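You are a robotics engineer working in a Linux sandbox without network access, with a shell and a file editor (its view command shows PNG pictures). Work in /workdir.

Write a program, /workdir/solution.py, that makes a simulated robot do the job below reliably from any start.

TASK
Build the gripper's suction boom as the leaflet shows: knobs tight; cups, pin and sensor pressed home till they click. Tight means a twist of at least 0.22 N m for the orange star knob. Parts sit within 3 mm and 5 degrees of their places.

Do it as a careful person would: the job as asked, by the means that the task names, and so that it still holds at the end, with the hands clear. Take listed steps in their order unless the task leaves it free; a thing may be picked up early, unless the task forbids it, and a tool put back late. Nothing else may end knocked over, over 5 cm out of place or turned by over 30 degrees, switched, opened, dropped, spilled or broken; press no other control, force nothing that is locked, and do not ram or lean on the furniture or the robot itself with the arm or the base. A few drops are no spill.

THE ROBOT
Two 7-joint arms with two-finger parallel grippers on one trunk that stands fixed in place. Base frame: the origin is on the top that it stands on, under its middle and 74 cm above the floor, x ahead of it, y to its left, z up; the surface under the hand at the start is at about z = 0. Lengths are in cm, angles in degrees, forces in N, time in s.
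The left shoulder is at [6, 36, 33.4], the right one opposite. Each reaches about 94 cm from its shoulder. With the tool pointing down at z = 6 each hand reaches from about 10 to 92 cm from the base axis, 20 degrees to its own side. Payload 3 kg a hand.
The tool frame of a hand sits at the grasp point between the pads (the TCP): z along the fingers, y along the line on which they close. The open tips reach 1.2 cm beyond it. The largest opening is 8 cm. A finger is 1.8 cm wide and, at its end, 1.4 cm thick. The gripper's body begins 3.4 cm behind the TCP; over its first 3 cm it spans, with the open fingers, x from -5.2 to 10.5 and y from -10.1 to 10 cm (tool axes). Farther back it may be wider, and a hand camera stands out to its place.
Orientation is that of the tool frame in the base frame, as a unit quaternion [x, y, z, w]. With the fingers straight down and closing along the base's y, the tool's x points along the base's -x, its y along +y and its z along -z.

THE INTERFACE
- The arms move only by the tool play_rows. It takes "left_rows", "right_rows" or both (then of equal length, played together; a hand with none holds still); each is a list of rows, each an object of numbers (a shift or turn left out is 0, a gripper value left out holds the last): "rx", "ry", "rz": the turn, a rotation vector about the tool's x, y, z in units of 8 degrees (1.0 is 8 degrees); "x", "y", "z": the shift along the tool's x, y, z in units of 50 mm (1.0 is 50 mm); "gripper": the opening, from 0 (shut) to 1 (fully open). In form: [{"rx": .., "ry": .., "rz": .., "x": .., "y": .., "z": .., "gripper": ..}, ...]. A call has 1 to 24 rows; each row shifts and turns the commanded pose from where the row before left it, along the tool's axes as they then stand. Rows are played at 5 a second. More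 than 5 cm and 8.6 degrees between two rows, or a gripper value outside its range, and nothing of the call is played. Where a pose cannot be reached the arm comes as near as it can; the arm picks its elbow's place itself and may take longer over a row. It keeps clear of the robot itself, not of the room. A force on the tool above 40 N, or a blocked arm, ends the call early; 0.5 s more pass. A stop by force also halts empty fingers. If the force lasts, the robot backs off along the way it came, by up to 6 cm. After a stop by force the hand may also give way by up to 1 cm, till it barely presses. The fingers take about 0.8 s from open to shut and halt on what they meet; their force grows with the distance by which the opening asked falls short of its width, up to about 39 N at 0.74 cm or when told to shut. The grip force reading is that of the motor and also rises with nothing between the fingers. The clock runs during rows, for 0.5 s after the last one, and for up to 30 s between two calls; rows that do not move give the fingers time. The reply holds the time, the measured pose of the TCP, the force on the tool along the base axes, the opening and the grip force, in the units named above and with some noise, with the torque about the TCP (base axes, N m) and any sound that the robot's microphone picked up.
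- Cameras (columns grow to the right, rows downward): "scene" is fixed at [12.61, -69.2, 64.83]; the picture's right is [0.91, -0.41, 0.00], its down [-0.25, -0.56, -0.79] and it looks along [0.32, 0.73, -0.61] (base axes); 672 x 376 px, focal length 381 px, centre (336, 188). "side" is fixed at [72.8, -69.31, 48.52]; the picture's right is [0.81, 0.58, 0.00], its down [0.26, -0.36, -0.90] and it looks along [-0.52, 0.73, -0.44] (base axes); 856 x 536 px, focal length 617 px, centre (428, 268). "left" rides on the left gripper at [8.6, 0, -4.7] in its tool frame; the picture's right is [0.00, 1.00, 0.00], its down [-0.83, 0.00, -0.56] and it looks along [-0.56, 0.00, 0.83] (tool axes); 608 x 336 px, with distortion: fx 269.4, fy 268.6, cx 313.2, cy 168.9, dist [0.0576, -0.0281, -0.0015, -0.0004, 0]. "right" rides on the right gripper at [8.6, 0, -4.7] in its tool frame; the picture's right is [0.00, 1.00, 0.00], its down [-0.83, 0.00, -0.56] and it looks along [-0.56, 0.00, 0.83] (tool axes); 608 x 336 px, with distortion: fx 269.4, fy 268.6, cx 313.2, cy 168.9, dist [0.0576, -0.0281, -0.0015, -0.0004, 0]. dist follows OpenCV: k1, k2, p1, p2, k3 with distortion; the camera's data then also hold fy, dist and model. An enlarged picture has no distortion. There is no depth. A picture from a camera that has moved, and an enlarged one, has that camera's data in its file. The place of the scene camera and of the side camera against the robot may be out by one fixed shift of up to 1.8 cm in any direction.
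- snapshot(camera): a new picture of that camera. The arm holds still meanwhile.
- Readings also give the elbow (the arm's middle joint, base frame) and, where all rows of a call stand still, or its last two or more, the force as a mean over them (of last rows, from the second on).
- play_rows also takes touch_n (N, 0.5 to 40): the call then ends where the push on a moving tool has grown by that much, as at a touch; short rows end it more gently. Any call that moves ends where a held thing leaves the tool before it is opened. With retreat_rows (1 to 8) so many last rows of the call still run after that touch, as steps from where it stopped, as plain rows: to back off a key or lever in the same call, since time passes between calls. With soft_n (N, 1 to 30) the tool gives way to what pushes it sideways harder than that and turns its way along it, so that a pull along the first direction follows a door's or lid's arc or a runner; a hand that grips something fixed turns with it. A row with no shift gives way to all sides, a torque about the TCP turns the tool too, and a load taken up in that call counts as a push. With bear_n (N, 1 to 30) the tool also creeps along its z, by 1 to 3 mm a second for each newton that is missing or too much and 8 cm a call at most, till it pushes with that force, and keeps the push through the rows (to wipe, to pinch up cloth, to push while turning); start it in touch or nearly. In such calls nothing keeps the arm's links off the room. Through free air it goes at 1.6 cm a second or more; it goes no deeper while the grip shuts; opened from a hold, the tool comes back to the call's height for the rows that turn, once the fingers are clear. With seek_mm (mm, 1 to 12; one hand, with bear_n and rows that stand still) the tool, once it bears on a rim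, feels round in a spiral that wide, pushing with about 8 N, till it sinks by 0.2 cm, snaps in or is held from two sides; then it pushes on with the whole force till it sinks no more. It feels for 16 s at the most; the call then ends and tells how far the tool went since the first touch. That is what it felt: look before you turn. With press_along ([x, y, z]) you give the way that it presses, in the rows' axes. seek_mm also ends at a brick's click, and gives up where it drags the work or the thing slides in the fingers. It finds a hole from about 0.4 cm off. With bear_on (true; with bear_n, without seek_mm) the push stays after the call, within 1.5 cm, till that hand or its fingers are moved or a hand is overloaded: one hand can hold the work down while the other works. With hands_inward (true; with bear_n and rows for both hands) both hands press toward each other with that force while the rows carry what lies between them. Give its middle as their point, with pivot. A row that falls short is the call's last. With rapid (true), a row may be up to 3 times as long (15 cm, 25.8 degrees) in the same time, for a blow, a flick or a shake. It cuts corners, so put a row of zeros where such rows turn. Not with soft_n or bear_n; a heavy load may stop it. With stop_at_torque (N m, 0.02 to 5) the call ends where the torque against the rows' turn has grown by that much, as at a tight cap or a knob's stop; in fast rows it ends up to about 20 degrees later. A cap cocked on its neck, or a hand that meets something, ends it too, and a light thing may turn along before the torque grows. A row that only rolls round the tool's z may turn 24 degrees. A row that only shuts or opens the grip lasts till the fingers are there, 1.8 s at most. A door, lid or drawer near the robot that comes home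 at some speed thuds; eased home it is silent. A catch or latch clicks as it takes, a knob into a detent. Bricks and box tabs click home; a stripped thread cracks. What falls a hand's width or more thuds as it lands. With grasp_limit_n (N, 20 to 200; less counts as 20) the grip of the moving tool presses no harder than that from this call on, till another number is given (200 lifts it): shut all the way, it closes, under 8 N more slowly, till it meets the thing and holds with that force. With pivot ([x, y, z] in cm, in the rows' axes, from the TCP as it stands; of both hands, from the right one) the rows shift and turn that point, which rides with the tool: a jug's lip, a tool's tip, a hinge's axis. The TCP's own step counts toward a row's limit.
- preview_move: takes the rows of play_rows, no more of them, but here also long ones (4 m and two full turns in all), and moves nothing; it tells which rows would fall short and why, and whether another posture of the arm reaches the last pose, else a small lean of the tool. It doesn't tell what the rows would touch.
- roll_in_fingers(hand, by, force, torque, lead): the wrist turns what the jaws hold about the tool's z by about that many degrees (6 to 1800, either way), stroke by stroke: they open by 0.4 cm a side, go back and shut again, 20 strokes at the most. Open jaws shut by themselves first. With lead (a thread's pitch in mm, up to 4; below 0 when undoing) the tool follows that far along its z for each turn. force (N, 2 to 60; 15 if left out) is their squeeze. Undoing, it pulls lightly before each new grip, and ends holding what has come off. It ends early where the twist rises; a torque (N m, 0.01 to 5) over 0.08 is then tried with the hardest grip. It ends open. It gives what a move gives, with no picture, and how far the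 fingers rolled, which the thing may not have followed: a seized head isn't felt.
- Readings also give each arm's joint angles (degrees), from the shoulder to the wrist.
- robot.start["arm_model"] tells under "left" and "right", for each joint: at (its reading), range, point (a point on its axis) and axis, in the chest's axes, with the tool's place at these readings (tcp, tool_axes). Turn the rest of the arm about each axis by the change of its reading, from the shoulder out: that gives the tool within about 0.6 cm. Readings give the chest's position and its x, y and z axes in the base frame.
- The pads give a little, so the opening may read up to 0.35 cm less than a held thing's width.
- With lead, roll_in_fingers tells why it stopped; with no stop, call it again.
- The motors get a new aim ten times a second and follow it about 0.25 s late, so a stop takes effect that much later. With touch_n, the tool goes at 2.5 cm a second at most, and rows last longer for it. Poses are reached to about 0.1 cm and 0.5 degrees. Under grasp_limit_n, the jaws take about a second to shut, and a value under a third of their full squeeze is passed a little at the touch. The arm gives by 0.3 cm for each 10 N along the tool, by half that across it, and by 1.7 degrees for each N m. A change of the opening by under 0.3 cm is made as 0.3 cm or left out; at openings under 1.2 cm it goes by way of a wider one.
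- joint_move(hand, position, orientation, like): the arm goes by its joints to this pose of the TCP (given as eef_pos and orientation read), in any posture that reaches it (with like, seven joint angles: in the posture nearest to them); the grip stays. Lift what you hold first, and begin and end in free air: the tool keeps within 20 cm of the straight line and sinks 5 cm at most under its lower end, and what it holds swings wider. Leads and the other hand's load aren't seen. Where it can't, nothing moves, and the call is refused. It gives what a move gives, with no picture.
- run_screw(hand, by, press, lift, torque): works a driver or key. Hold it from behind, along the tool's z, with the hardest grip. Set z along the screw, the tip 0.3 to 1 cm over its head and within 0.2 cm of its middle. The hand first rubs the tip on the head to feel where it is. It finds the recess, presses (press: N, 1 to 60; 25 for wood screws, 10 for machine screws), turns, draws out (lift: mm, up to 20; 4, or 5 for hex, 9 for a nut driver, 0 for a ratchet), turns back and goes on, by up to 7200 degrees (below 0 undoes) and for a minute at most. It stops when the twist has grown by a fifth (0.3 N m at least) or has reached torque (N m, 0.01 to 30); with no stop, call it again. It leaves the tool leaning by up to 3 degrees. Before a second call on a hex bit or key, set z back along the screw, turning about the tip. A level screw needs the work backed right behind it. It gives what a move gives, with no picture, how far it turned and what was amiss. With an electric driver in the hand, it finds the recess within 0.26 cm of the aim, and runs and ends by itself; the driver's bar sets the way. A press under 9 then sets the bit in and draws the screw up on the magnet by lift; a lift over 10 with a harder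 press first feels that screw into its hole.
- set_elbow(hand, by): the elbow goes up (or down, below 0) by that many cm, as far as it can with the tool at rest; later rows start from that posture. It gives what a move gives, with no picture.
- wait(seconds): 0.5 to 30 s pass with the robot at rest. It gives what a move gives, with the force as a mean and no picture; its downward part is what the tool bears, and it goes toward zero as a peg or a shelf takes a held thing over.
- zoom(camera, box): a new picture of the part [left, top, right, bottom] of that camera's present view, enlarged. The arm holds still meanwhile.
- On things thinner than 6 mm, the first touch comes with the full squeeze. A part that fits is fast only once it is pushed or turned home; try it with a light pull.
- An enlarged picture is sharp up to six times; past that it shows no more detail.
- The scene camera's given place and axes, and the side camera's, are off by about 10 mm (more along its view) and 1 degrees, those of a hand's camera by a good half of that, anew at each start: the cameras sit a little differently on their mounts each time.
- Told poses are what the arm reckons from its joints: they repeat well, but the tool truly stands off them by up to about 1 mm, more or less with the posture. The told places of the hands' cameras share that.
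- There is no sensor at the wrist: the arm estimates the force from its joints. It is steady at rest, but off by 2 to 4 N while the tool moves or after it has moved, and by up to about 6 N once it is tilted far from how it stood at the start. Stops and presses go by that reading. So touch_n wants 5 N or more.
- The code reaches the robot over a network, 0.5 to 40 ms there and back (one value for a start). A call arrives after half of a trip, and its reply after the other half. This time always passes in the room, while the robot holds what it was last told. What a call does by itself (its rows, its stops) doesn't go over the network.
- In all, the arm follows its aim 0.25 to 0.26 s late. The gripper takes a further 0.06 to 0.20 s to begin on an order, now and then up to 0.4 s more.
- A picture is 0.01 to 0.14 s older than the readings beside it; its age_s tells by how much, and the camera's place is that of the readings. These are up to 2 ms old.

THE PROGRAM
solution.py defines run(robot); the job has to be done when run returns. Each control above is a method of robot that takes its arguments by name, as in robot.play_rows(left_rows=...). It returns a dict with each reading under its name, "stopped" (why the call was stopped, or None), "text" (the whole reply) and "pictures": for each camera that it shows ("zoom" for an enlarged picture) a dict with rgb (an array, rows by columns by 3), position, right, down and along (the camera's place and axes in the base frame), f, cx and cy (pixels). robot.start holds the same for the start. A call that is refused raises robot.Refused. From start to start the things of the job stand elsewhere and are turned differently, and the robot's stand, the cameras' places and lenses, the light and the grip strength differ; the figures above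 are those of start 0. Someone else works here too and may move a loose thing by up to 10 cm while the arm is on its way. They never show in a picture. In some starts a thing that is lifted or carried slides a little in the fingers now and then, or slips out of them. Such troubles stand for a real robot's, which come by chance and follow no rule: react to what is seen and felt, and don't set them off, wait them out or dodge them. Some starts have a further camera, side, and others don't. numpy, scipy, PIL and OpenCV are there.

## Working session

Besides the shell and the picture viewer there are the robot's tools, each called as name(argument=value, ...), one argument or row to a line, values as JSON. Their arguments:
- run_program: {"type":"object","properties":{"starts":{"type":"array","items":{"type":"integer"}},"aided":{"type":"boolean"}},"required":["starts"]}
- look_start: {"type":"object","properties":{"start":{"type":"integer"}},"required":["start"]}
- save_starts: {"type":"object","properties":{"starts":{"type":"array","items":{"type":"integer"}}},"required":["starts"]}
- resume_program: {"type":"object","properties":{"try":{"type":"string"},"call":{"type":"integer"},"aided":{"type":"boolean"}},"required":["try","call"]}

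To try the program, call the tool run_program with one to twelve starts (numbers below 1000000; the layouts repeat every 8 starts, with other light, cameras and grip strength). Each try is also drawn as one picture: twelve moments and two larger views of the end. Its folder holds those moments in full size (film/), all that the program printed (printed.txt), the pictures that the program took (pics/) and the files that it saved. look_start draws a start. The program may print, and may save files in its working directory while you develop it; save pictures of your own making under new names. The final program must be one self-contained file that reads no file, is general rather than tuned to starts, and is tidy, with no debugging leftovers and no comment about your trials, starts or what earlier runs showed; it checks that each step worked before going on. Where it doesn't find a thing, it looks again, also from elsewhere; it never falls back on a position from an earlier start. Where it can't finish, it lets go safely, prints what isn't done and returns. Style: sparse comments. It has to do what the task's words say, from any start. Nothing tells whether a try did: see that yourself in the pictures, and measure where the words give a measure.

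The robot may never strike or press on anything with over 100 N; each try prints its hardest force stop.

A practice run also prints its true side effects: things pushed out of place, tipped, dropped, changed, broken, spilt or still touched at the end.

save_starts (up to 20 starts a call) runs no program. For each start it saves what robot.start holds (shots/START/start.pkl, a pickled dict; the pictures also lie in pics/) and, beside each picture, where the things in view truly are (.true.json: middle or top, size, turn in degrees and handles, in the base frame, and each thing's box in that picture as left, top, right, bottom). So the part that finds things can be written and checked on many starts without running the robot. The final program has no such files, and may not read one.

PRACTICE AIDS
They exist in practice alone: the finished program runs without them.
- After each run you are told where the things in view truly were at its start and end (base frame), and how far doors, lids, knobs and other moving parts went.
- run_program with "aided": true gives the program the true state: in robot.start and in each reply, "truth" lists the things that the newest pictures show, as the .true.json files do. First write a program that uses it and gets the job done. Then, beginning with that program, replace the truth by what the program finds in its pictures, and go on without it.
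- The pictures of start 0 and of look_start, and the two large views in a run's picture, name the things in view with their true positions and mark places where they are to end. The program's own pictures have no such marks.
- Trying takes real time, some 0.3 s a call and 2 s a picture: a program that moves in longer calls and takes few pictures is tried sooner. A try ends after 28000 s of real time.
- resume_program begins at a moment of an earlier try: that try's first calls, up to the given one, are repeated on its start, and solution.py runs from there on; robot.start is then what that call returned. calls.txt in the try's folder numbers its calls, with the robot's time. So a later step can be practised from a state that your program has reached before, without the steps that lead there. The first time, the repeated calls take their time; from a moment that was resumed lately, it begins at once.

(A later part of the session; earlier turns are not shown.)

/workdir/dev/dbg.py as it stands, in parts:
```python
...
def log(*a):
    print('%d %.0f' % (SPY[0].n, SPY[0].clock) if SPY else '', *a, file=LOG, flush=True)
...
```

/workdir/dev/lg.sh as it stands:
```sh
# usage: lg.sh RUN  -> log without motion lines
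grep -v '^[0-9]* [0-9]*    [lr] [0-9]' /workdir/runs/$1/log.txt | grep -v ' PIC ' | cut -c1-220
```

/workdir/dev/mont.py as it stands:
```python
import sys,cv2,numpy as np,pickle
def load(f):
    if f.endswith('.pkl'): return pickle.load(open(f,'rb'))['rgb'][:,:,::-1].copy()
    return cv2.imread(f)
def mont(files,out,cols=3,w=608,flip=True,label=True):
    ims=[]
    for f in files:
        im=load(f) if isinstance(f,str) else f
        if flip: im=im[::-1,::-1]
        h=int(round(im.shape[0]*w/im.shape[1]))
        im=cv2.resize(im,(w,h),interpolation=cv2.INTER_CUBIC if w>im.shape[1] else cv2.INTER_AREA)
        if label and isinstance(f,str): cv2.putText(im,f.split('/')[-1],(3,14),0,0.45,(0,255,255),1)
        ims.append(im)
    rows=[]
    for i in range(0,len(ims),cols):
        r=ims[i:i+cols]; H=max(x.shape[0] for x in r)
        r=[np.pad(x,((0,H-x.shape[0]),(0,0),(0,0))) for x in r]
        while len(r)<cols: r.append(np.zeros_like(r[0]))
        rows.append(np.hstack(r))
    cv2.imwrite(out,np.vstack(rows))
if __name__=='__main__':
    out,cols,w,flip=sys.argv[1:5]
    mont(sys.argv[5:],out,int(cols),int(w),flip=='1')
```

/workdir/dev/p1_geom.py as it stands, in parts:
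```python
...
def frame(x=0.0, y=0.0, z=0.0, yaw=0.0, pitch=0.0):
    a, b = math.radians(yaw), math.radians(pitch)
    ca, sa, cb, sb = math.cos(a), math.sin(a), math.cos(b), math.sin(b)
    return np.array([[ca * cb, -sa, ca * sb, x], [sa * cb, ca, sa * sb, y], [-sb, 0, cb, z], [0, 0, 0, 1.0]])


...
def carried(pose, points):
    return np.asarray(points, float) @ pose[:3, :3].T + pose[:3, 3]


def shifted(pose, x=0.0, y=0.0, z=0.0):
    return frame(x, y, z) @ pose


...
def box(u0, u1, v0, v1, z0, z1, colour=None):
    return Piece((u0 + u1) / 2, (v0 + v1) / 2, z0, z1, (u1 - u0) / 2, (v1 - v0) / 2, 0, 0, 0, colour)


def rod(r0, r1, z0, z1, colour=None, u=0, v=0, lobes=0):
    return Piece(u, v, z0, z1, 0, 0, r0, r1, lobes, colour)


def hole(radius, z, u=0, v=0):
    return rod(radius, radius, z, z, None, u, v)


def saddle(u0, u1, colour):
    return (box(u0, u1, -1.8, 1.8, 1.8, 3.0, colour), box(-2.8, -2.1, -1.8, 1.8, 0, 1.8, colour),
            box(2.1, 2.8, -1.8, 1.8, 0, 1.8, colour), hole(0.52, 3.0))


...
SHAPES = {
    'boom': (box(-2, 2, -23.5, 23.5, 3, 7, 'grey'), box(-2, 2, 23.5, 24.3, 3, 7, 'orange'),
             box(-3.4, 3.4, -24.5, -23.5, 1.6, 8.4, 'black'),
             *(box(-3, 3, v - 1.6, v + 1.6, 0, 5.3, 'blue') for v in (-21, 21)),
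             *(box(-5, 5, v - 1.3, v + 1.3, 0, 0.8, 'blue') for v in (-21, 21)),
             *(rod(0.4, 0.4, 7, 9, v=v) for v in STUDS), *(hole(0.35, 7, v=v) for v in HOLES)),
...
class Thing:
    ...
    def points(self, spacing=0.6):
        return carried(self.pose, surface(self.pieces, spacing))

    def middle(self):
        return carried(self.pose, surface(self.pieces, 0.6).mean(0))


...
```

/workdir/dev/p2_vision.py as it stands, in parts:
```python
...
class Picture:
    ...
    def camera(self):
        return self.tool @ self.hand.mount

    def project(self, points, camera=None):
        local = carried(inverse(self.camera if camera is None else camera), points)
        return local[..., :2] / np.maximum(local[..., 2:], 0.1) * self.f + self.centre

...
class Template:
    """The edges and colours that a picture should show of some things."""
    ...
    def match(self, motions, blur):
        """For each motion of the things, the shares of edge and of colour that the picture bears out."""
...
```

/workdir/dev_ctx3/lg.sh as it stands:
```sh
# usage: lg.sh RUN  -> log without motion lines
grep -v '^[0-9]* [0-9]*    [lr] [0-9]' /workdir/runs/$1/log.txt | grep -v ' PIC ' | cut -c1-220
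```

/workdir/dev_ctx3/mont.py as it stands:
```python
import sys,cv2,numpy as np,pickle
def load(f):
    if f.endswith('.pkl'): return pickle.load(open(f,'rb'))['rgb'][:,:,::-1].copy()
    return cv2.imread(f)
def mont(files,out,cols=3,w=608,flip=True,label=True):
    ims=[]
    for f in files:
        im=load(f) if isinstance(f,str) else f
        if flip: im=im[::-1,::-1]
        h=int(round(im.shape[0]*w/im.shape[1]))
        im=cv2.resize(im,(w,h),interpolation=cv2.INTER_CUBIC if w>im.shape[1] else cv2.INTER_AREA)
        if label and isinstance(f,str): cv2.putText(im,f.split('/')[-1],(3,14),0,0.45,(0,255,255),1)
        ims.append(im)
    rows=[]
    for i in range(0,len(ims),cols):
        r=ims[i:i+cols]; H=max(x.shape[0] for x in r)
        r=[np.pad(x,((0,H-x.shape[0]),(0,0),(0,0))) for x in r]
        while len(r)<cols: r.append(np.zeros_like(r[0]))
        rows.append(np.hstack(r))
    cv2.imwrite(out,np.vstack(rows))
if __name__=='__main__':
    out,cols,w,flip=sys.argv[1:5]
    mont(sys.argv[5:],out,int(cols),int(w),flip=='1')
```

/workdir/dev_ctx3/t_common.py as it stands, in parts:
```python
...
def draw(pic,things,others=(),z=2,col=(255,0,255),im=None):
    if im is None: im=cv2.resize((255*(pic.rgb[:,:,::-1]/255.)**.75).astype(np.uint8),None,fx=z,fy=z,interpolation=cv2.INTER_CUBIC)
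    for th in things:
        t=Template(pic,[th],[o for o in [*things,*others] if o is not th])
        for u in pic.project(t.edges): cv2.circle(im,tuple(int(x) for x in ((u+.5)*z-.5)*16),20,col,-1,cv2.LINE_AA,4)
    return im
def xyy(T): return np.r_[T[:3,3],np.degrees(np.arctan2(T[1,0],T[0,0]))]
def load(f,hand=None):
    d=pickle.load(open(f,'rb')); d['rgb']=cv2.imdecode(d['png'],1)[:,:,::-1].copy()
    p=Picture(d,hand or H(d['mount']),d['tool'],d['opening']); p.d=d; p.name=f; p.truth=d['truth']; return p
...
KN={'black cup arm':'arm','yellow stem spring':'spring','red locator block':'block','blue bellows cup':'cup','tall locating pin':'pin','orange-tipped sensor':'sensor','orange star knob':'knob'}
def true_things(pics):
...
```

```bash
cd /workdir; sed -n 292,335p runs/022_start11/log.txt | cut -c1-260; echo; sed -n 535,570p runs/022_start11/log.txt | cut -c1-260
```

```text
255 408    r 5  [46.38, 10.25, 3.78] yaw 12 lean 0 F [0.6, 1.0, -1.5] Tz 0.0 op 2.97 44.4  {'head pan, tilt': [18.2, 66.6]}
256 409    r 4  [46.39, 10.19, 8.3] yaw 12 lean 0 F [0.3, 0.1, -0.4] Tz 0.04 op 2.97 43.3  {'head pan, tilt': [18.2, 66.6]}
258 414    r 24  [36.2, 24.02, 15.51] yaw 168 lean 0 F [-0.5, 0.1, -0.4] Tz -0.01 op 2.97 43.7  {'head pan, tilt': [18.2, 66.6]}
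259 418    r 13  [29.95, 29.65, 13.4] yaw -121 lean 0 F [0.2, 1.3, -0.4] Tz 0.12 op 2.97 44.0  {'head pan, tilt': [18.2, 66.6]}
260 419    r 3  [29.96, 29.64, 13.42] yaw -121 lean 0 F [0.1, 1.2, -0.3] Tz 0.12 op 2.97 43.6  {'head pan, tilt': [18.2, 66.6]}
261 419 PIC p0261 right f 631
261 419     truth err [ 0.03 -0.02  0.  ] yaw 0.2 tilt 0 vs 0.3
261 419 HOLD knob [-0.   -0.03  0.  ] [ 0.    0.   -0.11] [ 0.33  1.   16.35]
261 419     truth err [ 0.01 -0.01  0.  ] yaw 0.1 tilt 0 vs 0.3
261 419 HOLD knob [ 0.13 -0.04 -0.13] [ 0.11 -1.95 -0.15] [ 0.49  1.   16.2 ]
261 419     truth err [-0.09 -0.15 -0.13] yaw 0.0 tilt 0 vs 1.8
262 420    r 3  [30.07, 29.62, 11.97] yaw -121 lean 2 F [0.2, 0.4, 0.5] Tz 0.1 op 2.97 44.3  {'head pan, tilt': [18.2, 66.6]}
263 423    r 15 {'touch_n': 6.0} [30.07, 29.68, 11.23] yaw -121 lean 2 F [0.7, 0.7, 1.9] Tz 0.14 op 2.97 43.8 stopped in row 13 (right hand): TOUCH {'head pan, tilt': [18.2, 66.6]}
263 423 HEIGHT knob 0 0.58
264 424    r 3 {'grasp_limit_n': 24} [30.07, 29.68, 11.23] yaw -121 lean 2 F [0.9, 0.8, 1.6] Tz 0.14 op 3.0 23.7  {'head pan, tilt': [18.2, 66.6]}
265 425    r 2  [30.14, 29.64, 11.21] yaw -150 lean 2 F [-0.3, 0.4, 0.9] Tz 0.16 op 3.0 23.2  {'head pan, tilt': [18.2, 66.6]}
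266 426    r 2  [30.15, 29.66, 11.21] yaw 180 lean 2 F [0.4, 0.7, 0.5] Tz 0.11 op 3.0 23.2  {'head pan, tilt': [18.2, 66.6]}
267 427    r 2  [30.1, 29.66, 11.22] yaw 150 lean 2 F [0.5, 1.8, 1.7] Tz 0.05 op 3.0 23.1  {'head pan, tilt': [18.2, 66.6]}
268 428    r 2  [30.1, 29.68, 11.21] yaw 120 lean 2 F [0.7, 0.6, 2.9] Tz 0.05 op 3.0 22.9  {'head pan, tilt': [18.2, 66.6]}
269 429    r 3  [30.11, 29.7, 11.14] yaw 120 lean 2 F [0.9, 1.2, 0.5] Tz 0.02 op 4.2 0.1  {'head pan, tilt': [18.2, 66.6]}
270 432    r 8  [30.12, 29.68, 11.18] yaw -120 lean 2 F [0.4, 1.5, 0.1] Tz -0.03 op 4.2 0.0  {'head pan, tilt': [18.2, 66.6], 'heard': 'thud'}
271 434    r 3 {'grasp_limit_n': 24} [30.12, 29.68, 11.16] yaw -120 lean 2 F [0.4, 1.3, 0.1] Tz -0.05 op 0.0 0.1  {'head pan, tilt': [18.2, 66.6]}
272 435    r 2  [30.12, 29.67, 11.14] yaw -151 lean 2 F [0.8, -0.2, -0.9] Tz 0.07 op 0.0 0.0  {'head pan, tilt': [18.2, 66.6]}
273 436    r 2  [30.09, 29.75, 11.15] yaw 179 lean 2 F [-0.9, 1.3, 0.2] Tz 0.01 op 0.0 0.1  {'head pan, tilt': [18.2, 66.6]}
274 437    r 2  [30.16, 29.74, 11.11] yaw 149 lean 2 F [-1.0, -0.9, 0.3] Tz 0.04 op 0.0 0.1  {'head pan, tilt': [18.2, 66.6]}
275 438    r 2  [30.09, 29.72, 11.07] yaw 119 lean 2 F [0.5, 0.5, 0.5] Tz 0.03 op 0.0 0.1  {'head pan, tilt': [18.2, 66.6]}
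276 440    r 3  [30.11, 29.72, 11.09] yaw 119 lean 2 F [0.8, 0.7, 0.2] Tz 0.06 op 4.16 0.0  {'head pan, tilt': [18.2, 66.6]}
277 442    r 8  [30.11, 29.65, 11.06] yaw -121 lean 2 F [-0.4, 0.5, 0.2] Tz 0.1 op 4.16 0.1  {'head pan, tilt': [18.2, 66.6]}
278 445    r 3 {'grasp_limit_n': 24} [30.07, 29.66, 11.11] yaw -120 lean 2 F [-0.7, 0.7, 0.1] Tz 0.13 op 0.0 28.7  {'head pan, tilt': [18.2, 66.6]}
279 445    r 2  [30.02, 29.71, 11.02] yaw -151 lean 2 F [0.7, 0.5, -1.0] Tz 0.0 op 0.0 27.9  {'head pan, tilt': [18.2, 66.6]}
280 446    r 2  [30.05, 29.71, 11.01] yaw 179 lean 2 F [-0.6, 1.0, -1.1] Tz 0.02 op 0.0 28.3  {'head pan, tilt': [18.2, 66.6]}
281 447    r 2  [30.13, 29.7, 10.97] yaw 149 lean 2 F [-1.0, 1.1, -0.4] Tz 0.05 op 0.0 29.0  {'head pan, tilt': [18.2, 66.6]}
282 448    r 2  [30.16, 29.68, 10.96] yaw 119 lean 2 F [-0.9, 0.1, -0.4] Tz 0.18 op 0.0 28.8  {'head pan, tilt': [18.2, 66.6]}
283 450    r 3  [30.09, 29.68, 10.98] yaw 119 lean 2 F [-1.3, 0.6, -0.2] Tz 0.11 op 4.19 0.0  {'head pan, tilt': [18.2, 66.6]}
284 452    r 8  [30.09, 29.7, 10.97] yaw -121 lean 2 F [-0.5, 0.8, 0.0] Tz 0.16 op 4.19 0.1  {'head pan, tilt': [18.2, 66.6]}
285 454    r 3 {'grasp_limit_n': 24} [30.08, 29.71, 10.95] yaw -121 lean 2 F [-0.4, 0.6, -0.1] Tz 0.15 op 0.0 0.0  {'head pan, tilt': [18.2, 66.6]}
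286 455    r 2  [30.05, 29.72, 11.02] yaw -151 lean 2 F [-0.3, 1.7, -0.1] Tz 0.05 op 0.0 0.1  {'head pan, tilt': [18.2, 66.6]}
287 456    r 2  [30.1, 29.74, 10.97] yaw 179 lean 2 F [-1.3, -0.3, 0.4] Tz -0.01 op 0.0 0.0  {'head pan, tilt': [18.2, 66.6]}
288 457    r 2  [30.09, 29.71, 10.99] yaw 149 lean 2 F [-1.8, 1.0, -0.4] Tz -0.11 op 0.0 0.1  {'head pan, tilt': [18.2, 66.6]}
289 458    r 2  [30.14, 29.67, 10.93] yaw 119 lean 2 F [-1.3, 1.0, -0.6] Tz 0.02 op 0.0 0.1  {'head pan, tilt': [18.2, 66.6]}
290 460    r 3  [30.12, 29.69, 10.86] yaw 119 lean 2 F [-0.9, 1.1, -0.8] Tz 0.06 op 4.21 0.0  {'head pan, tilt': [18.2, 66.6]}
291 462    r 8  [30.11, 29.68, 10.84] yaw -121 lean 2 F [-0.7, 0.9, -0.4] Tz 0.01 op 4.21 0.0  {'head pan, tilt': [18.2, 66.6]}
292 464    r 3 {'grasp_limit_n': 24} [30.09, 29.69, 10.86] yaw -121 lean 2 F [-0.3, 1.2, -0.6] Tz 0.04 op 0.0 34.2  {'head pan, tilt': [18.2, 66.6]}
293 465    r 2  [30.13, 29.74, 10.93] yaw -151 lean 2 F [-0.7, 1.6, 0.3] Tz 0.05 op 0.0 34.6  {'head pan, tilt': [18.2, 66.6]}

491 761    r 4  [45.77, 20.12, 8.37] yaw 40 lean 0 F [-0.1, 1.0, -1.1] Tz 0.07 op 3.12 44.1  {'head pan, tilt': [18.2, 66.6]}
493 766    r 24  [33.49, 27.96, 15.92] yaw -163 lean 0 F [-0.6, 0.5, -1.4] Tz 0.01 op 3.12 43.9  {'head pan, tilt': [18.2, 66.6]}
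494 769    r 9  [29.95, 29.66, 13.61] yaw -121 lean 0 F [-0.6, 1.2, -0.5] Tz 0.07 op 3.12 43.8  {'head pan, tilt': [18.2, 66.6]}
495 770    r 3  [29.96, 29.65, 13.59] yaw -121 lean 0 F [-0.6, 1.5, -0.5] Tz 0.05 op 3.12 44.4  {'head pan, tilt': [18.2, 66.6]}
496 770 PIC p0496 right f 635
496 770     truth err [ 0.01 -0.06 -0.01] yaw -0.0 tilt 0 vs 0.1
496 770 HOLD knob [-0.   -0.04  0.  ] [-0.    0.    0.01] [ 0.31  1.   16.35]
496 770     truth err [-0.02 -0.04 -0.01] yaw -0.0 tilt 0 vs 0.1
496 770 HOLD knob [ 0.09 -0.04 -0.12] [ 0.12 -2.14 -0.22] [ 0.46  1.   16.65]
496 770     truth err [-0.09 -0.15 -0.13] yaw -0.3 tilt 0 vs 2.0
497 771    r 3  [30.03, 29.66, 12.06] yaw -120 lean 2 F [-0.9, 0.6, -1.4] Tz 0.04 op 3.12 44.2  {'head pan, tilt': [18.2, 66.6]}
498 774    r 15 {'touch_n': 6.0} [30.06, 29.72, 11.23] yaw -120 lean 2 F [-0.8, 0.2, -0.7] Tz 0.05 op 3.12 44.0 stopped in row 12 (right hand): TOUCH {'head pan, tilt': [18.2, 66.6]}
498 774 HEIGHT knob 0 0.6
499 775    r 3 {'grasp_limit_n': 24} [30.07, 29.71, 11.23] yaw -120 lean 2 F [-0.7, 0.2, -0.7] Tz 0.06 op 3.14 21.9  {'head pan, tilt': [18.2, 66.6]}
500 776    r 2  [30.08, 29.73, 11.23] yaw -144 lean 2 F [0.1, 0.6, 0.5] Tz 0.04 op 3.14 23.0  {'head pan, tilt': [18.2, 66.6]}
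501 777    r 2  [30.04, 29.69, 11.23] yaw -167 lean 2 F [0.8, 0.9, -2.2] Tz -0.01 op 3.14 23.3  {'head pan, tilt': [18.2, 66.6]}
502 778    r 2  [30.09, 29.7, 11.23] yaw 170 lean 2 F [-0.6, 0.8, -1.3] Tz -0.05 op 3.14 23.3  {'head pan, tilt': [18.2, 66.6]}
503 779    r 3  [30.1, 29.7, 11.23] yaw 170 lean 2 F [-0.7, 0.8, -1.0] Tz -0.06 op 4.34 0.0  {'head pan, tilt': [18.2, 66.6], 'heard': 'thud'}
504 781    r 5  [30.02, 29.73, 11.2] yaw -120 lean 2 F [-0.1, 0.4, 0.2] Tz 0.0 op 4.34 0.1  {'head pan, tilt': [18.2, 66.6]}
505 784    r 3 {'grasp_limit_n': 24} [30.08, 29.75, 11.23] yaw -121 lean 2 F [-0.6, 0.2, 0.6] Tz 0.0 op 0.0 33.3  {'head pan, tilt': [18.2, 66.6]}
506 784    r 2  [30.02, 29.69, 11.16] yaw -151 lean 2 F [0.3, 0.6, 0.1] Tz 0.07 op 0.0 34.4  {'head pan, tilt': [18.2, 66.6]}
507 786    r 2  [30.15, 29.73, 11.25] yaw 179 lean 2 F [-0.9, 0.8, -0.2] Tz -0.03 op 0.0 33.9  {'head pan, tilt': [18.2, 66.6]}
508 787    r 2  [30.12, 29.72, 11.18] yaw 149 lean 2 F [-0.1, 1.1, -0.2] Tz -0.01 op 0.0 33.9  {'head pan, tilt': [18.2, 66.6]}
509 788    r 2  [30.08, 29.71, 11.16] yaw 119 lean 2 F [-0.1, 0.5, -0.1] Tz 0.03 op 0.0 34.6  {'head pan, tilt': [18.2, 66.6]}
510 789    r 3  [30.07, 29.72, 11.11] yaw 119 lean 2 F [-0.4, 0.6, 0.4] Tz 0.03 op 4.34 0.1  {'head pan, tilt': [18.2, 66.6]}
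511 791    r 8  [30.1, 29.74, 11.08] yaw -120 lean 2 F [-0.6, 0.2, 0.7] Tz 0.0 op 4.34 0.0  {'head pan, tilt': [18.2, 66.6]}
512 794    r 3 {'grasp_limit_n': 24} [30.11, 29.74, 11.08] yaw -120 lean 2 F [-0.8, 0.1, 0.7] Tz 0.0 op 0.0 34.1  {'head pan, tilt': [18.2, 66.6]}
513 795    r 2  [30.09, 29.69, 11.13] yaw -151 lean 2 F [0.1, 1.8, -1.6] Tz -0.01 op 0.0 33.9  {'head pan, tilt': [18.2, 66.6]}
514 796    r 2  [30.06, 29.72, 11.13] yaw 179 lean 2 F [-1.0, 0.8, -0.6] Tz -0.01 op 0.0 34.1  {'head pan, tilt': [18.2, 66.6]}
515 797    r 2  [30.12, 29.71, 11.08] yaw 149 lean 2 F [0.4, 0.4, -0.9] Tz -0.01 op 0.0 34.1  {'head pan, tilt': [18.2, 66.6]}
516 798    r 2  [30.12, 29.7, 11.05] yaw 119 lean 2 F [-0.8, 0.4, 0.3] Tz 0.0 op 0.0 34.2  {'head pan, tilt': [18.2, 66.6]}
517 799    r 3  [30.1, 29.71, 11.06] yaw 119 lean 2 F [-1.1, 0.8, 0.5] Tz -0.02 op 4.35 0.2  {'head pan, tilt': [18.2, 66.6]}
518 801    r 8  [30.07, 29.75, 11.01] yaw -121 lean 2 F [-0.9, 1.6, -0.3] Tz -0.03 op 4.35 0.1  {'head pan, tilt': [18.2, 66.6]}
519 804    r 3 {'grasp_limit_n': 24} [30.08, 29.74, 11.0] yaw -120 lean 2 F [-0.9, 1.9, -0.1] Tz -0.04 op 0.0 34.6  {'head pan, tilt': [18.2, 66.6]}
520 805    r 2  [30.05, 29.77, 11.03] yaw -151 lean 2 F [0.0, 0.3, -1.4] Tz 0.07 op 0.0 33.8  {'head pan, tilt': [18.2, 66.6]}
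521 806    r 2  [30.06, 29.76, 11.0] yaw 179 lean 2 F [-0.2, 0.3, -0.6] Tz -0.02 op 0.0 34.0  {'head pan, tilt': [18.2, 66.6]}
```

```bash
cd /workdir; cat > dev/t8.py <<'E'
import re,glob,sys,numpy as np
np.set_printoptions(precision=2,suppress=True,linewidth=170)
R={}
for f in sorted(glob.glob('runs/%s_*/log.txt'%sys.argv[1])):
    L=open(f).read().split('\n')
    for i,l in enumerate(L):
        if ' HOLD ' in l and ' HOLD ' in L[i+2]:
            k=l.split()[3]; nums=lambda s:[float(x) for x in re.findall(r'-?\d+\.\d*',s)]
            o=nums(L[i-1])[:3] if 'truth' in L[i-1] else [np.nan]*3
            R.setdefault(k,[]).append((f.split('/')[1]+':'+l.split()[0],nums(l),nums(L[i+2]),o))
for k,v in R.items():
    w=np.array([x[2][:8] for x in v]); n=np.array([x[1][:8] for x in v]); o=np.array([x[3] for x in v])
    print(k,len(v),'wide mean',w.mean(0),'sd',w.std(0),'narrow edge %.2f'%n[:,6].mean(),'open err',np.nanmean(o,0),np.nanstd(o,0))
    for x in v:
        if np.abs(x[3]).max()>0.17: print('   ',x[0],np.array(x[3]),np.array(x[2][:8]))
E
python dev/t8.py 022; python dev/t8.py 021
```

```text
knob 33 wide mean [ 0.14  0.   -0.12  0.15 -1.48 -0.07  0.47  0.95] sd [0.09 0.04 0.06 0.25 1.   0.14 0.05 0.1 ] narrow edge 0.28 open err [-0.01 -0.   -0.01] [0.05 0.05 0.03]
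arm 20 wide mean [-0.01 -0.   -0.06 -0.04 -0.26 -0.24  0.46  0.95] sd [0.04 0.04 0.08 0.15 0.69 0.36 0.05 0.07] narrow edge 0.40 open err [ 0.01  0.   -0.01] [0.04 0.04 0.03]
block 6 wide mean [-0.02 -0.01  0.   -0.05 -0.7  -0.12  0.49  0.88] sd [0.24 0.01 0.03 0.18 0.34 0.17 0.06 0.07] narrow edge 0.33 open err [ 0.04  0.13 -0.  ] [0.07 0.22 0.04]
    022_start0:317 [ 0.15  0.3  -0.05] [ 0.32  0.01 -0.04 -0.11 -1.03  0.16  0.51  0.76]
    022_start2:316 [ 0.04  0.54 -0.01] [-0.49 -0.01 -0.02  0.05 -0.08 -0.26  0.61  0.91]
spring 9 wide mean [ 0.07  0.01 -0.03  0.15 -0.29  0.    0.45  0.94] sd [0.1  0.04 0.08 0.21 1.47 0.   0.05 0.05] narrow edge 0.29 open err [-0.01 -0.   -0.02] [0.04 0.07 0.06]
cup 23 wide mean [ 0.1   0.01 -0.08 -0.01 -0.19  0.    0.37  0.93] sd [0.15 0.03 0.11 0.36 0.94 0.   0.02 0.07] narrow edge 0.27 open err [-0.06  0.09 -0.11] [0.08 0.14 0.12]
    022_start0:1773 [-0.09  0.23 -0.26] [ 0.    0.01 -0.   -0.17 -0.1  -0.    0.38  0.98]
    022_start0:1788 [-0.02  0.24 -0.28] [-0.12 -0.06  0.    0.47  0.53  0.    0.35  0.97]
    022_start0:1886 [-0.09  0.23 -0.22] [ 0.02 -0.   -0.02  0.07 -0.08 -0.    0.38  0.97]
    022_start0:1897 [-0.16  0.24 -0.2 ] [ 0.01 -0.01 -0.02  0.09 -0.05 -0.    0.39  0.98]
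    022_start0:1910 [-0.28  0.19 -0.2 ] [-0.03 -0.01  0.01 -0.01 -0.2  -0.    0.36  0.97]
    022_start0:1921 [-0.14  0.19 -0.22] [-0.04  0.06 -0.01  0.29 -0.16  0.    0.35  0.97]
    022_start0:1932 [-0.21  0.1  -0.25] [-0.07 -0.01  0.02 -0.13  0.86 -0.    0.4   0.97]
    022_start0:2003 [-0.05  0.24 -0.14] [ 0.05  0.01 -0.03  0.07 -0.31 -0.    0.34  0.95]
    022_start0:2014 [-0.08  0.3  -0.16] [-0.02  0.    0.01 -0.1  -0.19 -0.    0.34  0.95]
    022_start2:1203 [-0.1   0.27 -0.28] [ 0.03  0.01 -0.02  0.25  0.01 -0.    0.35  0.79]
    022_start2:1214 [-0.05  0.23 -0.26] [ 0.02  0.01 -0.01  0.25 -0.01  0.    0.35  0.78]
sensor 3 wide mean [ 0.03 -0.03 -0.11 -0.23 -0.97  0.    0.24  0.88] sd [0.04 0.03 0.11 0.34 1.63 0.   0.   0.01] narrow edge 0.18 open err [-0.02 -0.01 -0.16] [0.01 0.1  0.11]
    022_start2:1256 [-0.02  0.06 -0.22] [ 0.08 -0.01 -0.12  0.07  0.62  0.    0.24  0.88]
    022_start2:1267 [-0.01  0.06 -0.25] [-0.01  0.    0.03 -0.05 -0.32  0.    0.23  0.86]
pin 1 wide mean [-0.02  0.   -0.24 -0.54 -0.31  0.    0.37  1.  ] sd [0. 0. 0. 0. 0. 0. 0. 0.] narrow edge 0.26 open err [-0.01 -0.08 -0.03] [0. 0. 0.]
knob 2 wide mean [ 0.12 -0.01 -0.1   0.08 -2.42 -0.03  0.51  0.94] sd [0.04 0.01 0.06 0.12 0.66 0.17 0.05 0.02] narrow edge 0.33 open err [ 0.04  0.01 -0.01] [0.03 0.01 0.01]
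arm 5 wide mean [ 0.    0.   -0.09 -0.01 -0.37 -0.07  0.46  0.94] sd [0.03 0.04 0.04 0.22 0.23 0.25 0.01 0.08] narrow edge 0.39 open err [0.03 0.02 0.02] [0.05 0.05 0.03]
```

```bash
cd /workdir; cat > dev/t9.py <<'E'
exec(open('dev/t_common.py').read())
MID = {'arm': (2.3, 0, 3.65), 'block': (0, 0, 1.5), 'knob': (0, 0, 1.2), 'spring': (0, 0, 1.65), 'cup': (0, 0, 2.05), 'pin': (0, 0, 5.05), 'sensor': (0, 0, 4.05)}
def held(kind,runs='02[12]'):
    out=[]
    for f in sorted(glob.glob(f'runs/{runs}_*/p*.pkl')):
        d=pickle.load(open(f,'rb'))
        if d.get('load') and d['load'][0]==kind and d['truth']:
            T=d['load'][1].copy(); m=carried(T,MID[kind])
            ts=[t for t in d['truth'] if KN.get(t['name'])==kind]
            if not ts: continue
            t=min(ts,key=lambda t:np.linalg.norm(m-t['centre']))
            if np.linalg.norm(m-t['centre'])>0.6: continue
            if t['tilt']==0: T=frame(*T[:3,3],xyy(T)[3]); m=carried(T,MID[kind])
            out.append((load(f),shifted(T,*(np.array(t['centre'])-m))))
    return out
if __name__=='__main__':
    ims=[]
    for kind,i in (a.split(':') for a in sys.argv[1:]):
        p,T=held(kind)[int(i)]; th=Thing(kind,T)
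        px=p.project(th.points()); lo=np.maximum(px.min(0)-15,0).astype(int); hi=np.minimum(px.max(0)+15,p.size).astype(int); z=3
        for im in (draw(p,[],z=z),draw(p,[th],z=z)):
            c=im[lo[1]*z:hi[1]*z,lo[0]*z:hi[0]*z]; s=560/c.shape[0]; ims.append(cv2.resize(c,None,fx=s,fy=s,interpolation=cv2.INTER_AREA)[::-1,::-1])
    rows=[np.hstack(ims[i:i+2]) for i in range(0,len(ims),2)]; W=max(r.shape[1] for r in rows)
    cv2.imwrite('tmp/a.png',np.vstack([np.pad(r,((0,0),(0,W-r.shape[1]),(0,0))) for r in rows]))
E
export OMP_NUM_THREADS=1; python dev/t9.py knob:12 cup:0
```

```text
(no output)
```

View /workdir/tmp/a.png

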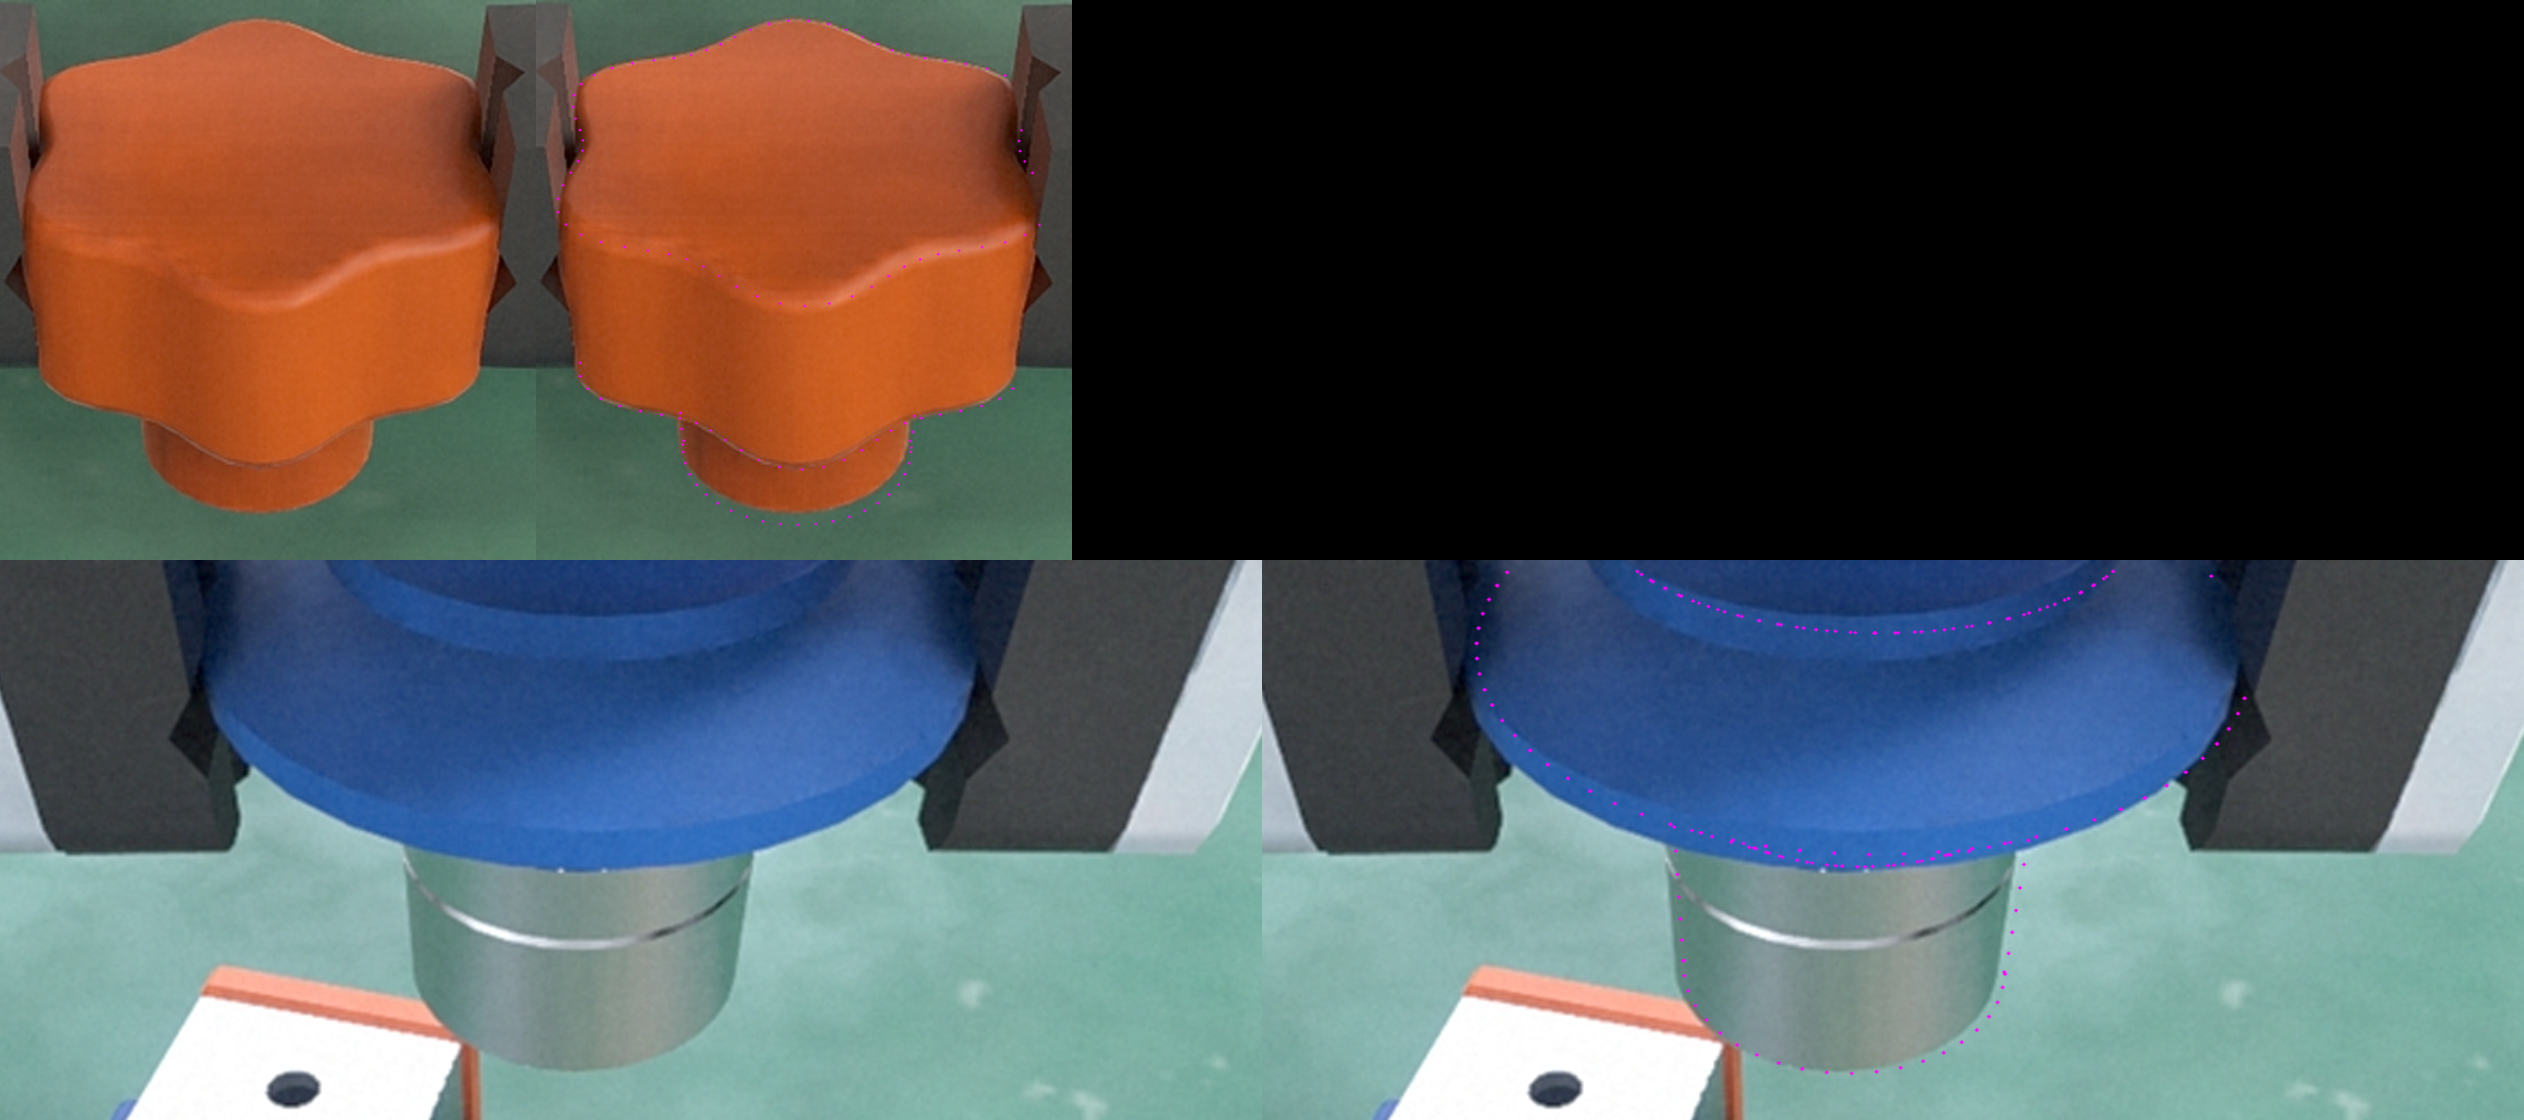

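```bash
cd /workdir; cat > dev/t10.py <<'E'
exec(open('dev/t9.py').read().split("if __name__")[0])
def ontable(kind,runs='022'):
    out=[]
    for f in sorted(glob.glob(f'runs/{runs}_*/log.txt')):
        L=open(f).read().split('\n')
        for i,l in enumerate(L):
            if (' EXAMINE '+kind in l or ' PLAN '+kind in l):
                j=i-1 if 'EXAMINE' in l else next((k for k in range(i,min(i+12,len(L))) if ' PIC ' in L[k]),None)
                if j is None or ' PIC ' not in L[j]: continue
                p=load(f.replace('log.txt',L[j].split()[3]+'.pkl'))
                ts=[t for t in true_things([p]) if t.kind==kind]
                if ts:
                    t=min(ts,key=lambda t:np.linalg.norm(p.project(t.middle())-p.size/2))
                    tt=min([q for q in p.truth if KN.get(q['name'])==kind],key=lambda q:np.linalg.norm(carried(t.pose,MID[kind])-q['centre']))
                    if tt['tilt']==0: out.append((p,shifted(t.pose,*(np.array(tt['centre'])-carried(t.pose,MID[kind])))))
    return out
M={'knob':(lambda p:(rod(p[0],p[0],p[1],p[2],'orange'),rod(p[3],p[3],p[2],p[4],'orange',lobes=p[5])),[.88,.05,1.22,1.55,2.38,.14]),
 'cup':(lambda p:(rod(p[0],p[0],p[1],1.5),rod(1.1,p[2],1.5,p[3],'blue'),rod(p[2],p[2],p[3],p[4],'blue'),rod(p[2],p[5],p[4],p[6],'blue'),rod(p[5],p[5],p[6],p[7],'blue'),rod(p[5],p[8],p[7],p[9],'blue')),[1.1,0,2.08,2.1,2.3,1.42,2.75,3.0,2.5,4.1]),
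 'spring':(lambda p:(rod(p[0],p[0],p[1],p[2],'yellow'),hole(p[3],p[2])),[1.0,0,3.3,.65]),
 'arm':(lambda p:(*saddle(-2.8,p[0],'black'),rod(p[1],p[1],3,p[2],u=5),rod(p[3],p[4],p[2],p[5],'yellow',u=5),box(p[0],p[6],-p[7],p[7],p[8],p[9])),[6.55,.6,6.3,.38,.36,7.3,7.4,.45,2.0,2.8]),
 'sensor':(lambda p:(rod(p[0],p[0],p[1],p[2]),rod(p[3],p[3],p[2],p[4]),rod(p[5],p[5],p[4],p[6],'grey'),rod(p[7],p[7],p[6],p[8],'orange')),[.65,0,1.1,1.08,1.7,.9,7.0,.85,8.1]),
 'pin':(lambda p:(rod(p[0],p[0],p[1],p[2]),rod(p[3],p[3],p[2],p[4]),rod(p[5],p[5],p[4],p[6]),rod(p[5],p[7],p[6],p[8])),[.5,0,1.1,1.0,1.7,.7,8.9,.3,10.1])}
def score(kind,pieces,data,shifts,upd=False):
    tot=0
    for i,(p,T) in enumerate(data):
        t=Template(p,[Thing(kind,T,pieces)],[])
        if len(t.edges)<8: continue
        t.count=0
        n=7 if upd else 1
        g=np.array([(a,b) for a in range(-n,n+1) for b in range(-n,n+1)])*0.015+shifts[i]*(not upd)
        e=t.match(np.array([frame(*(p.camera[:3,:2]@s)) for s in g]),1)[0]
        if upd: shifts[i]=g[e.argmax()]
        tot+=e.max()
    return tot/len(data)
kind=sys.argv[1]; make,x=M[kind]; x=np.array(x,float)
A=held(kind); B=ontable(kind); rng=np.random.default_rng(0)
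data=[A[i] for i in rng.permutation(len(A))[:12]]+[B[i] for i in rng.permutation(len(B))[:8]]
shifts=np.zeros((len(data),2)); print(kind,len(A),len(B),'old',score(kind,SHAPES[kind],data,shifts,True))
for step in (.06,.03,.03,.015):
    best=score(kind,make(x),data,shifts,True)
    for k in range(len(x)):
        for s in (1,-1):
            for _ in range(3):
                y=x.copy(); y[k]+=s*step; v=score(kind,make(y),data,shifts)
                if v>best+1e-3: best,x=v,y
                else: break
    print(step,round(best,3),x,flush=True)
E
export OMP_NUM_THREADS=1 OPENBLAS_NUM_THREADS=1; (for k in knob spring pin; do timeout 500 python -u dev/t10.py $k; done) > tmp/o1.txt 2>&1 & (for k in cup sensor arm; do timeout 500 python -u dev/t10.py $k; done) > tmp/o2.txt 2>&1; wait; cat tmp/o1.txt tmp/o2.txt
```

```text
knob 35 70 old 0.43503332
0.06 0.46 [0.88 0.05 1.16 1.55 2.38 0.14]
0.03 0.465 [0.88 0.05 1.16 1.55 2.38 0.14]
0.03 0.465 [0.88 0.05 1.16 1.55 2.38 0.14]
0.015 0.492 [0.895 0.065 1.175 1.565 2.35  0.14 ]
spring 9 14 old 0.48579827
0.06 0.486 [1.   0.   3.3  0.65]
0.03 0.503 [1.   0.03 3.27 0.65]
0.03 0.509 [1.   0.03 3.27 0.65]
0.015 0.513 [1.    0.045 3.255 0.65 ]
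pin 1 2 old 0.24708645
0.06 0.268 [ 0.5   0.    1.16  1.    1.58  0.7   8.78  0.3  10.1 ]
0.03 0.269 [ 0.5   0.    1.16  1.    1.55  0.7   8.78  0.3  10.1 ]
0.03 0.27 [ 0.5   0.    1.13  1.    1.55  0.7   8.78  0.3  10.1 ]
0.015 0.27 [ 0.5   0.    1.13  1.    1.55  0.7   8.78  0.3  10.1 ]
cup 23 18 old 0.4247262
0.06 0.418 [1.1  0.06 2.08 2.1  2.3  1.42 2.75 2.94 2.5  4.04]
0.03 0.423 [1.1  0.06 2.08 2.1  2.3  1.42 2.75 2.94 2.5  4.07]
0.03 0.423 [1.1  0.06 2.08 2.1  2.3  1.42 2.75 2.94 2.5  4.07]
0.015 0.425 [1.115 0.06  2.08  2.1   2.315 1.42  2.75  2.94  2.5   4.055]
sensor 3 2 old 0.27513775
0.06 0.299 [0.59 0.   1.1  1.08 1.64 0.9  7.   0.85 7.98]
0.03 0.31 [0.62 0.   1.1  1.08 1.64 0.9  7.03 0.85 7.98]
0.03 0.312 [0.62 0.   1.07 1.08 1.64 0.9  7.03 0.85 7.98]
0.015 0.312 [0.635 0.    1.07  1.08  1.64  0.9   7.03  0.85  7.98 ]
arm 25 66 old 0.3640208
0.06 0.372 [6.55 0.6  6.24 0.38 0.3  7.24 7.34 0.45 2.   2.8 ]
0.03 0.374 [6.58 0.6  6.24 0.38 0.27 7.24 7.34 0.45 2.   2.8 ]
0.03 0.374 [6.55 0.6  6.24 0.38 0.27 7.24 7.31 0.45 2.   2.8 ]
0.015 0.376 [6.565 0.6   6.24  0.38  0.27  7.24  7.31  0.45  2.    2.8  ]
```

```bash
cd /workdir; sh dev/lg.sh 022_start2 | grep -E "block|TROUBLE|LAST" | sed -n 2,24p | cut -c1-200; sh dev/lg.sh 022_start0 | grep -E "block|TROUBLE" | sed -n 2,20p | cut -c1-200
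```

```text
86 125 LAST [-0.02 -0.01] [ 0.59  0.99 16.2 ]
111 162 LAST [0.02 0.02] [ 0.48  1.   18.15]
137 205 LAST [ 0.05 -0.02] [ 0.48  1.   18.3 ]
162 238 LAST [-0.03  0.03] [ 0.46  0.94 57.98]
189 275 LAST [-0.01  0.01] [ 0.4   1.   54.08]
218 320 LAST [0.06 0.01] [ 0.41  0.99 57.98]
245 372 EXAMINE block [ 28.6  -28.57   0.     4.73   0.  ] -> [ 28.67 -28.53   0.     4.87   0.  ] [ 0.62  0.99 63.51]
246 372 PLAN block left stage 9.19 Grasp(u=1.9, z=3.0, width=2.5, spin=240, tilt=-12, skew=0, stroke=0, cost=1.475, use='drag', roll=0) [0. 0. 1.] [ 30.03 -29.17   0.    44.87   0.  ]
249 384 LAST [-0.01 -0.05] [ 0.53  0.77 93.38]
258 402 EXAMINE block [ 29.99 -29.3    0.    20.54   0.  ] -> [ 29.82 -29.07   0.     6.     0.  ] [ 0.61  0.99 63.51]
263 410 EXAMINE block [ 29.82 -29.07   0.     6.     0.  ] -> [ 29.85 -29.08   0.     5.9    0.  ] [ 0.62  0.98 63.51]
264 410 PLAN block left stage 9.69 Grasp(u=0, z=3.0, width=2.5, spin=240, tilt=-12, skew=0, stroke=0, cost=1.0, use='drag', roll=0) [0. 0. 1.] [ 28.49 -28.47   0.    65.9    0.  ]
267 423 LAST [-0.01 -0.05] [ 0.53  0.8  89.03]
275 441 GONE block [ 28.53 -28.38   0.    48.4    0.  ]
275 441 block [ 28.63 -28.85   0.    11.52   0.  ] 0.86 [ 0.6   0.97 64.09] True
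275 441 TROUBLE something has been moved
280 450 EXAMINE block [ 28.63 -28.85   0.    11.52   0.  ] -> [ 28.63 -28.83   0.    11.44   0.  ] [ 0.62  0.98 63.51]
281 450 PLAN block left stage 11.73 Grasp(u=1.9, z=3.0, width=2.5, spin=255, tilt=-12, skew=0, stroke=0, cost=1.475, use='drag', roll=0) [0. 0. 1.] [ 31.57 -28.23   0.    51.44   0.  ]
284 461 LAST [ 0.02 -0.06] [ 0.5   0.85 89.03]
294 482 EXAMINE block [ 31.68 -28.32   0.    30.37   0.  ] -> [ 31.62 -28.34   0.    14.77   0.  ] [ 0.6   0.99 63.51]
302 506 EXAMINE block [ 31.62 -28.34   0.    14.77   0.  ] -> [ 31.56 -28.32   0.    14.8    0.  ] [ 0.64  0.98 63.51]
303 506 PLAN block right stage 7.98 Grasp(u=5.3, z=2.6, width=3.6, spin=0, tilt=0, skew=-15, stroke=0, cost=1.6625, use='mount', roll=0) [0. 0. 1.] [16.02  8.97  0.   90.    0.  ]
306 519 LAST [ 0.02 -0.03] [ 0.59  0.96 54.23]
241 364 EXAMINE block [ 25.96 -28.29   0.    -0.42   0.  ] -> [ 26.03 -28.25   0.    -0.44   0.  ] [ 0.68  0.97 63.51]
242 364 PLAN block left stage 10.63 Grasp(u=1.9, z=3.0, width=2.5, spin=240, tilt=-12, skew=0, stroke=0, cost=1.475, use='drag', roll=0) [0. 0. 1.] [ 29.03 -28.27   0.    59.56   0.  ]
255 399 GONE block [ 29.12 -28.37   0.    59.65   0.  ]
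255 399 block [ 29.06 -28.25   0.    23.59   0.  ] 0.8 [ 0.62  0.95 63.51] True
255 399 TROUBLE something has been moved
260 407 EXAMINE block [ 29.06 -28.25   0.    23.59   0.  ] -> [ 29.07 -28.24   0.    23.59   0.  ] [ 0.66  0.97 63.51]
261 407 PLAN block left stage 9.65 Grasp(u=1.9, z=3.0, width=2.5, spin=240, tilt=-12, skew=0, stroke=0, cost=1.475, use='drag', roll=0) [0. 0. 1.] [ 30.56 -28.41   0.    63.59   0.  ]
273 435 EXAMINE block [ 30.67 -28.48   0.    63.73   0.  ] -> [ 30.55 -28.32   0.    37.31   0.  ] [ 0.66  0.98 58.  ]
279 452 EXAMINE block [ 30.55 -28.32   0.    37.31   0.  ] -> [ 30.56 -28.35   0.    37.37   0.  ] [ 0.64  0.99 63.51]
280 452 PLAN block left stage 9.23 Grasp(u=1.9, z=3.0, width=2.5, spin=240, tilt=-12, skew=0, stroke=0, cost=1.475, use='drag', roll=0) [0. 0. 1.] [ 29.08 -28.54   0.    57.37   0.  ]
293 481 EXAMINE block [ 29.16 -28.62   0.    56.87   0.  ] -> [ 29.18 -28.57  -0.    41.79   0.  ] [ 0.66  0.98 62.06]
301 490 EXAMINE block [ 29.18 -28.57  -0.    41.79   0.  ] -> [ 29.17 -28.57  -0.    41.85   0.  ] [ 0.65  0.98 63.51]
302 490 PLAN block left mount 4.45 Grasp(u=3.5, z=2.6, width=3.6, spin=180, tilt=-24, skew=15, stroke=0, cost=1.4375, use='mount', roll=0) [0. 0. 1.] [30.04  8.51  5.2   0.    0.  ]
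314 508 TROUBLE the left hand was stopped: out of reach
317 510 HOLD block [-0.    0.01  0.  ] [ 0.   -0.   -0.03] [ 0.16  0.71 32.77]
317 510 HOLD block [ 0.32  0.01 -0.04] [-0.11 -1.03  0.16] [ 0.51  0.76 29.  ]
530 518 TROUBLE the left hand finds no place to look from
739 518 TROUBLE the left hand finds no place to look from
761 534 TROUBLE the left hand was stopped: stopped in row 12 (left hand): the arm was blocked (forearm on something outside); the commanded pose is now the measured one
```

```bash
cd /workdir; ls tmp | head -80; ls pics | head
```

```text
D0.npy
H.pkl
a.png
a.txt
b.png
b.txt
c.png
c.txt
leaf.json
o1.txt
o2.txt
prof
s0.txt
s1.txt
scene.png
side0.png
side1.png
```

```bash
cd /workdir; cat dev/rect.py | head -40; ls runs/013_start0 runs/013_start1 2>/dev/null | head -50; ls runs/011_start0 | head -40
```

```text
import sys; sys.path.insert(0,'dev')
from cal0 import *
from mont import mont
X=np.load('tmp/D0.npy'); DD={'left':X[:6],'right':X[6:12]}
def rect(f,O,U,V,ur,vr,W=900,step=1,d=None):
    p=pickle.load(open(f,'rb')); d=DD[p['hand']] if d is None else d
    s=W/(ur[1]-ur[0]); Hh=int((vr[1]-vr[0])*s)
    u=ur[0]+(np.arange(W)+.5)/s; v=vr[1]-(np.arange(Hh)+.5)/s
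    uu,vv=np.meshgrid(u,v)
    P=np.array(O,float)+uu.reshape(-1,1)*np.array(U,float)+vv.reshape(-1,1)*np.array(V,float)
    m=proj(p,P,d).reshape(Hh,W,2).astype(np.float32)
    im=cv2.remap(p['rgb'][:,:,::-1].copy(),m[...,0],m[...,1],cv2.INTER_CUBIC)
    im=(255*(im/255.)**0.7).astype(np.uint8); ov=im.copy()
    for a in np.arange(np.ceil(ur[0]/step)*step,ur[1],step):
        x=int((a-ur[0])*s); cv2.line(ov,(x,0),(x,Hh),(255,0,255),1); cv2.putText(im,'%g'%a,(x+2,Hh-4),0,.4,(0,255,255),1);cv2.putText(ov,'%g'%a,(x+2,Hh-4),0,.4,(0,255,255),1)
    for a in np.arange(np.ceil(vr[0]/step)*step,vr[1],step):
        y=int((vr[1]-a)*s); cv2.line(ov,(0,y),(W,y),(255,0,255),1); cv2.putText(im,'%g'%a,(2,y-2),0,.4,(0,255,255),1);cv2.putText(ov,'%g'%a,(2,y-2),0,.4,(0,255,255),1)
    im=cv2.addWeighted(im,.6,ov,.4,0); cv2.putText(im,f.split('/')[-1],(40,14),0,.5,(255,255,255),1)
    return im
runs/013_start1:
calls.txt
film
film.png
log.txt
p0004.pkl
p0007.pkl
p0010.pkl
p0013.pkl
p0017.pkl
p0020.pkl
p0023.pkl
p0026.pkl
pics
printed.txt
solution.py
a0.pkl
a1.pkl
a2.pkl
a3.pkl
a4.pkl
calls.txt
film
film.png
log.txt
pics
printed.txt
solution.py
```

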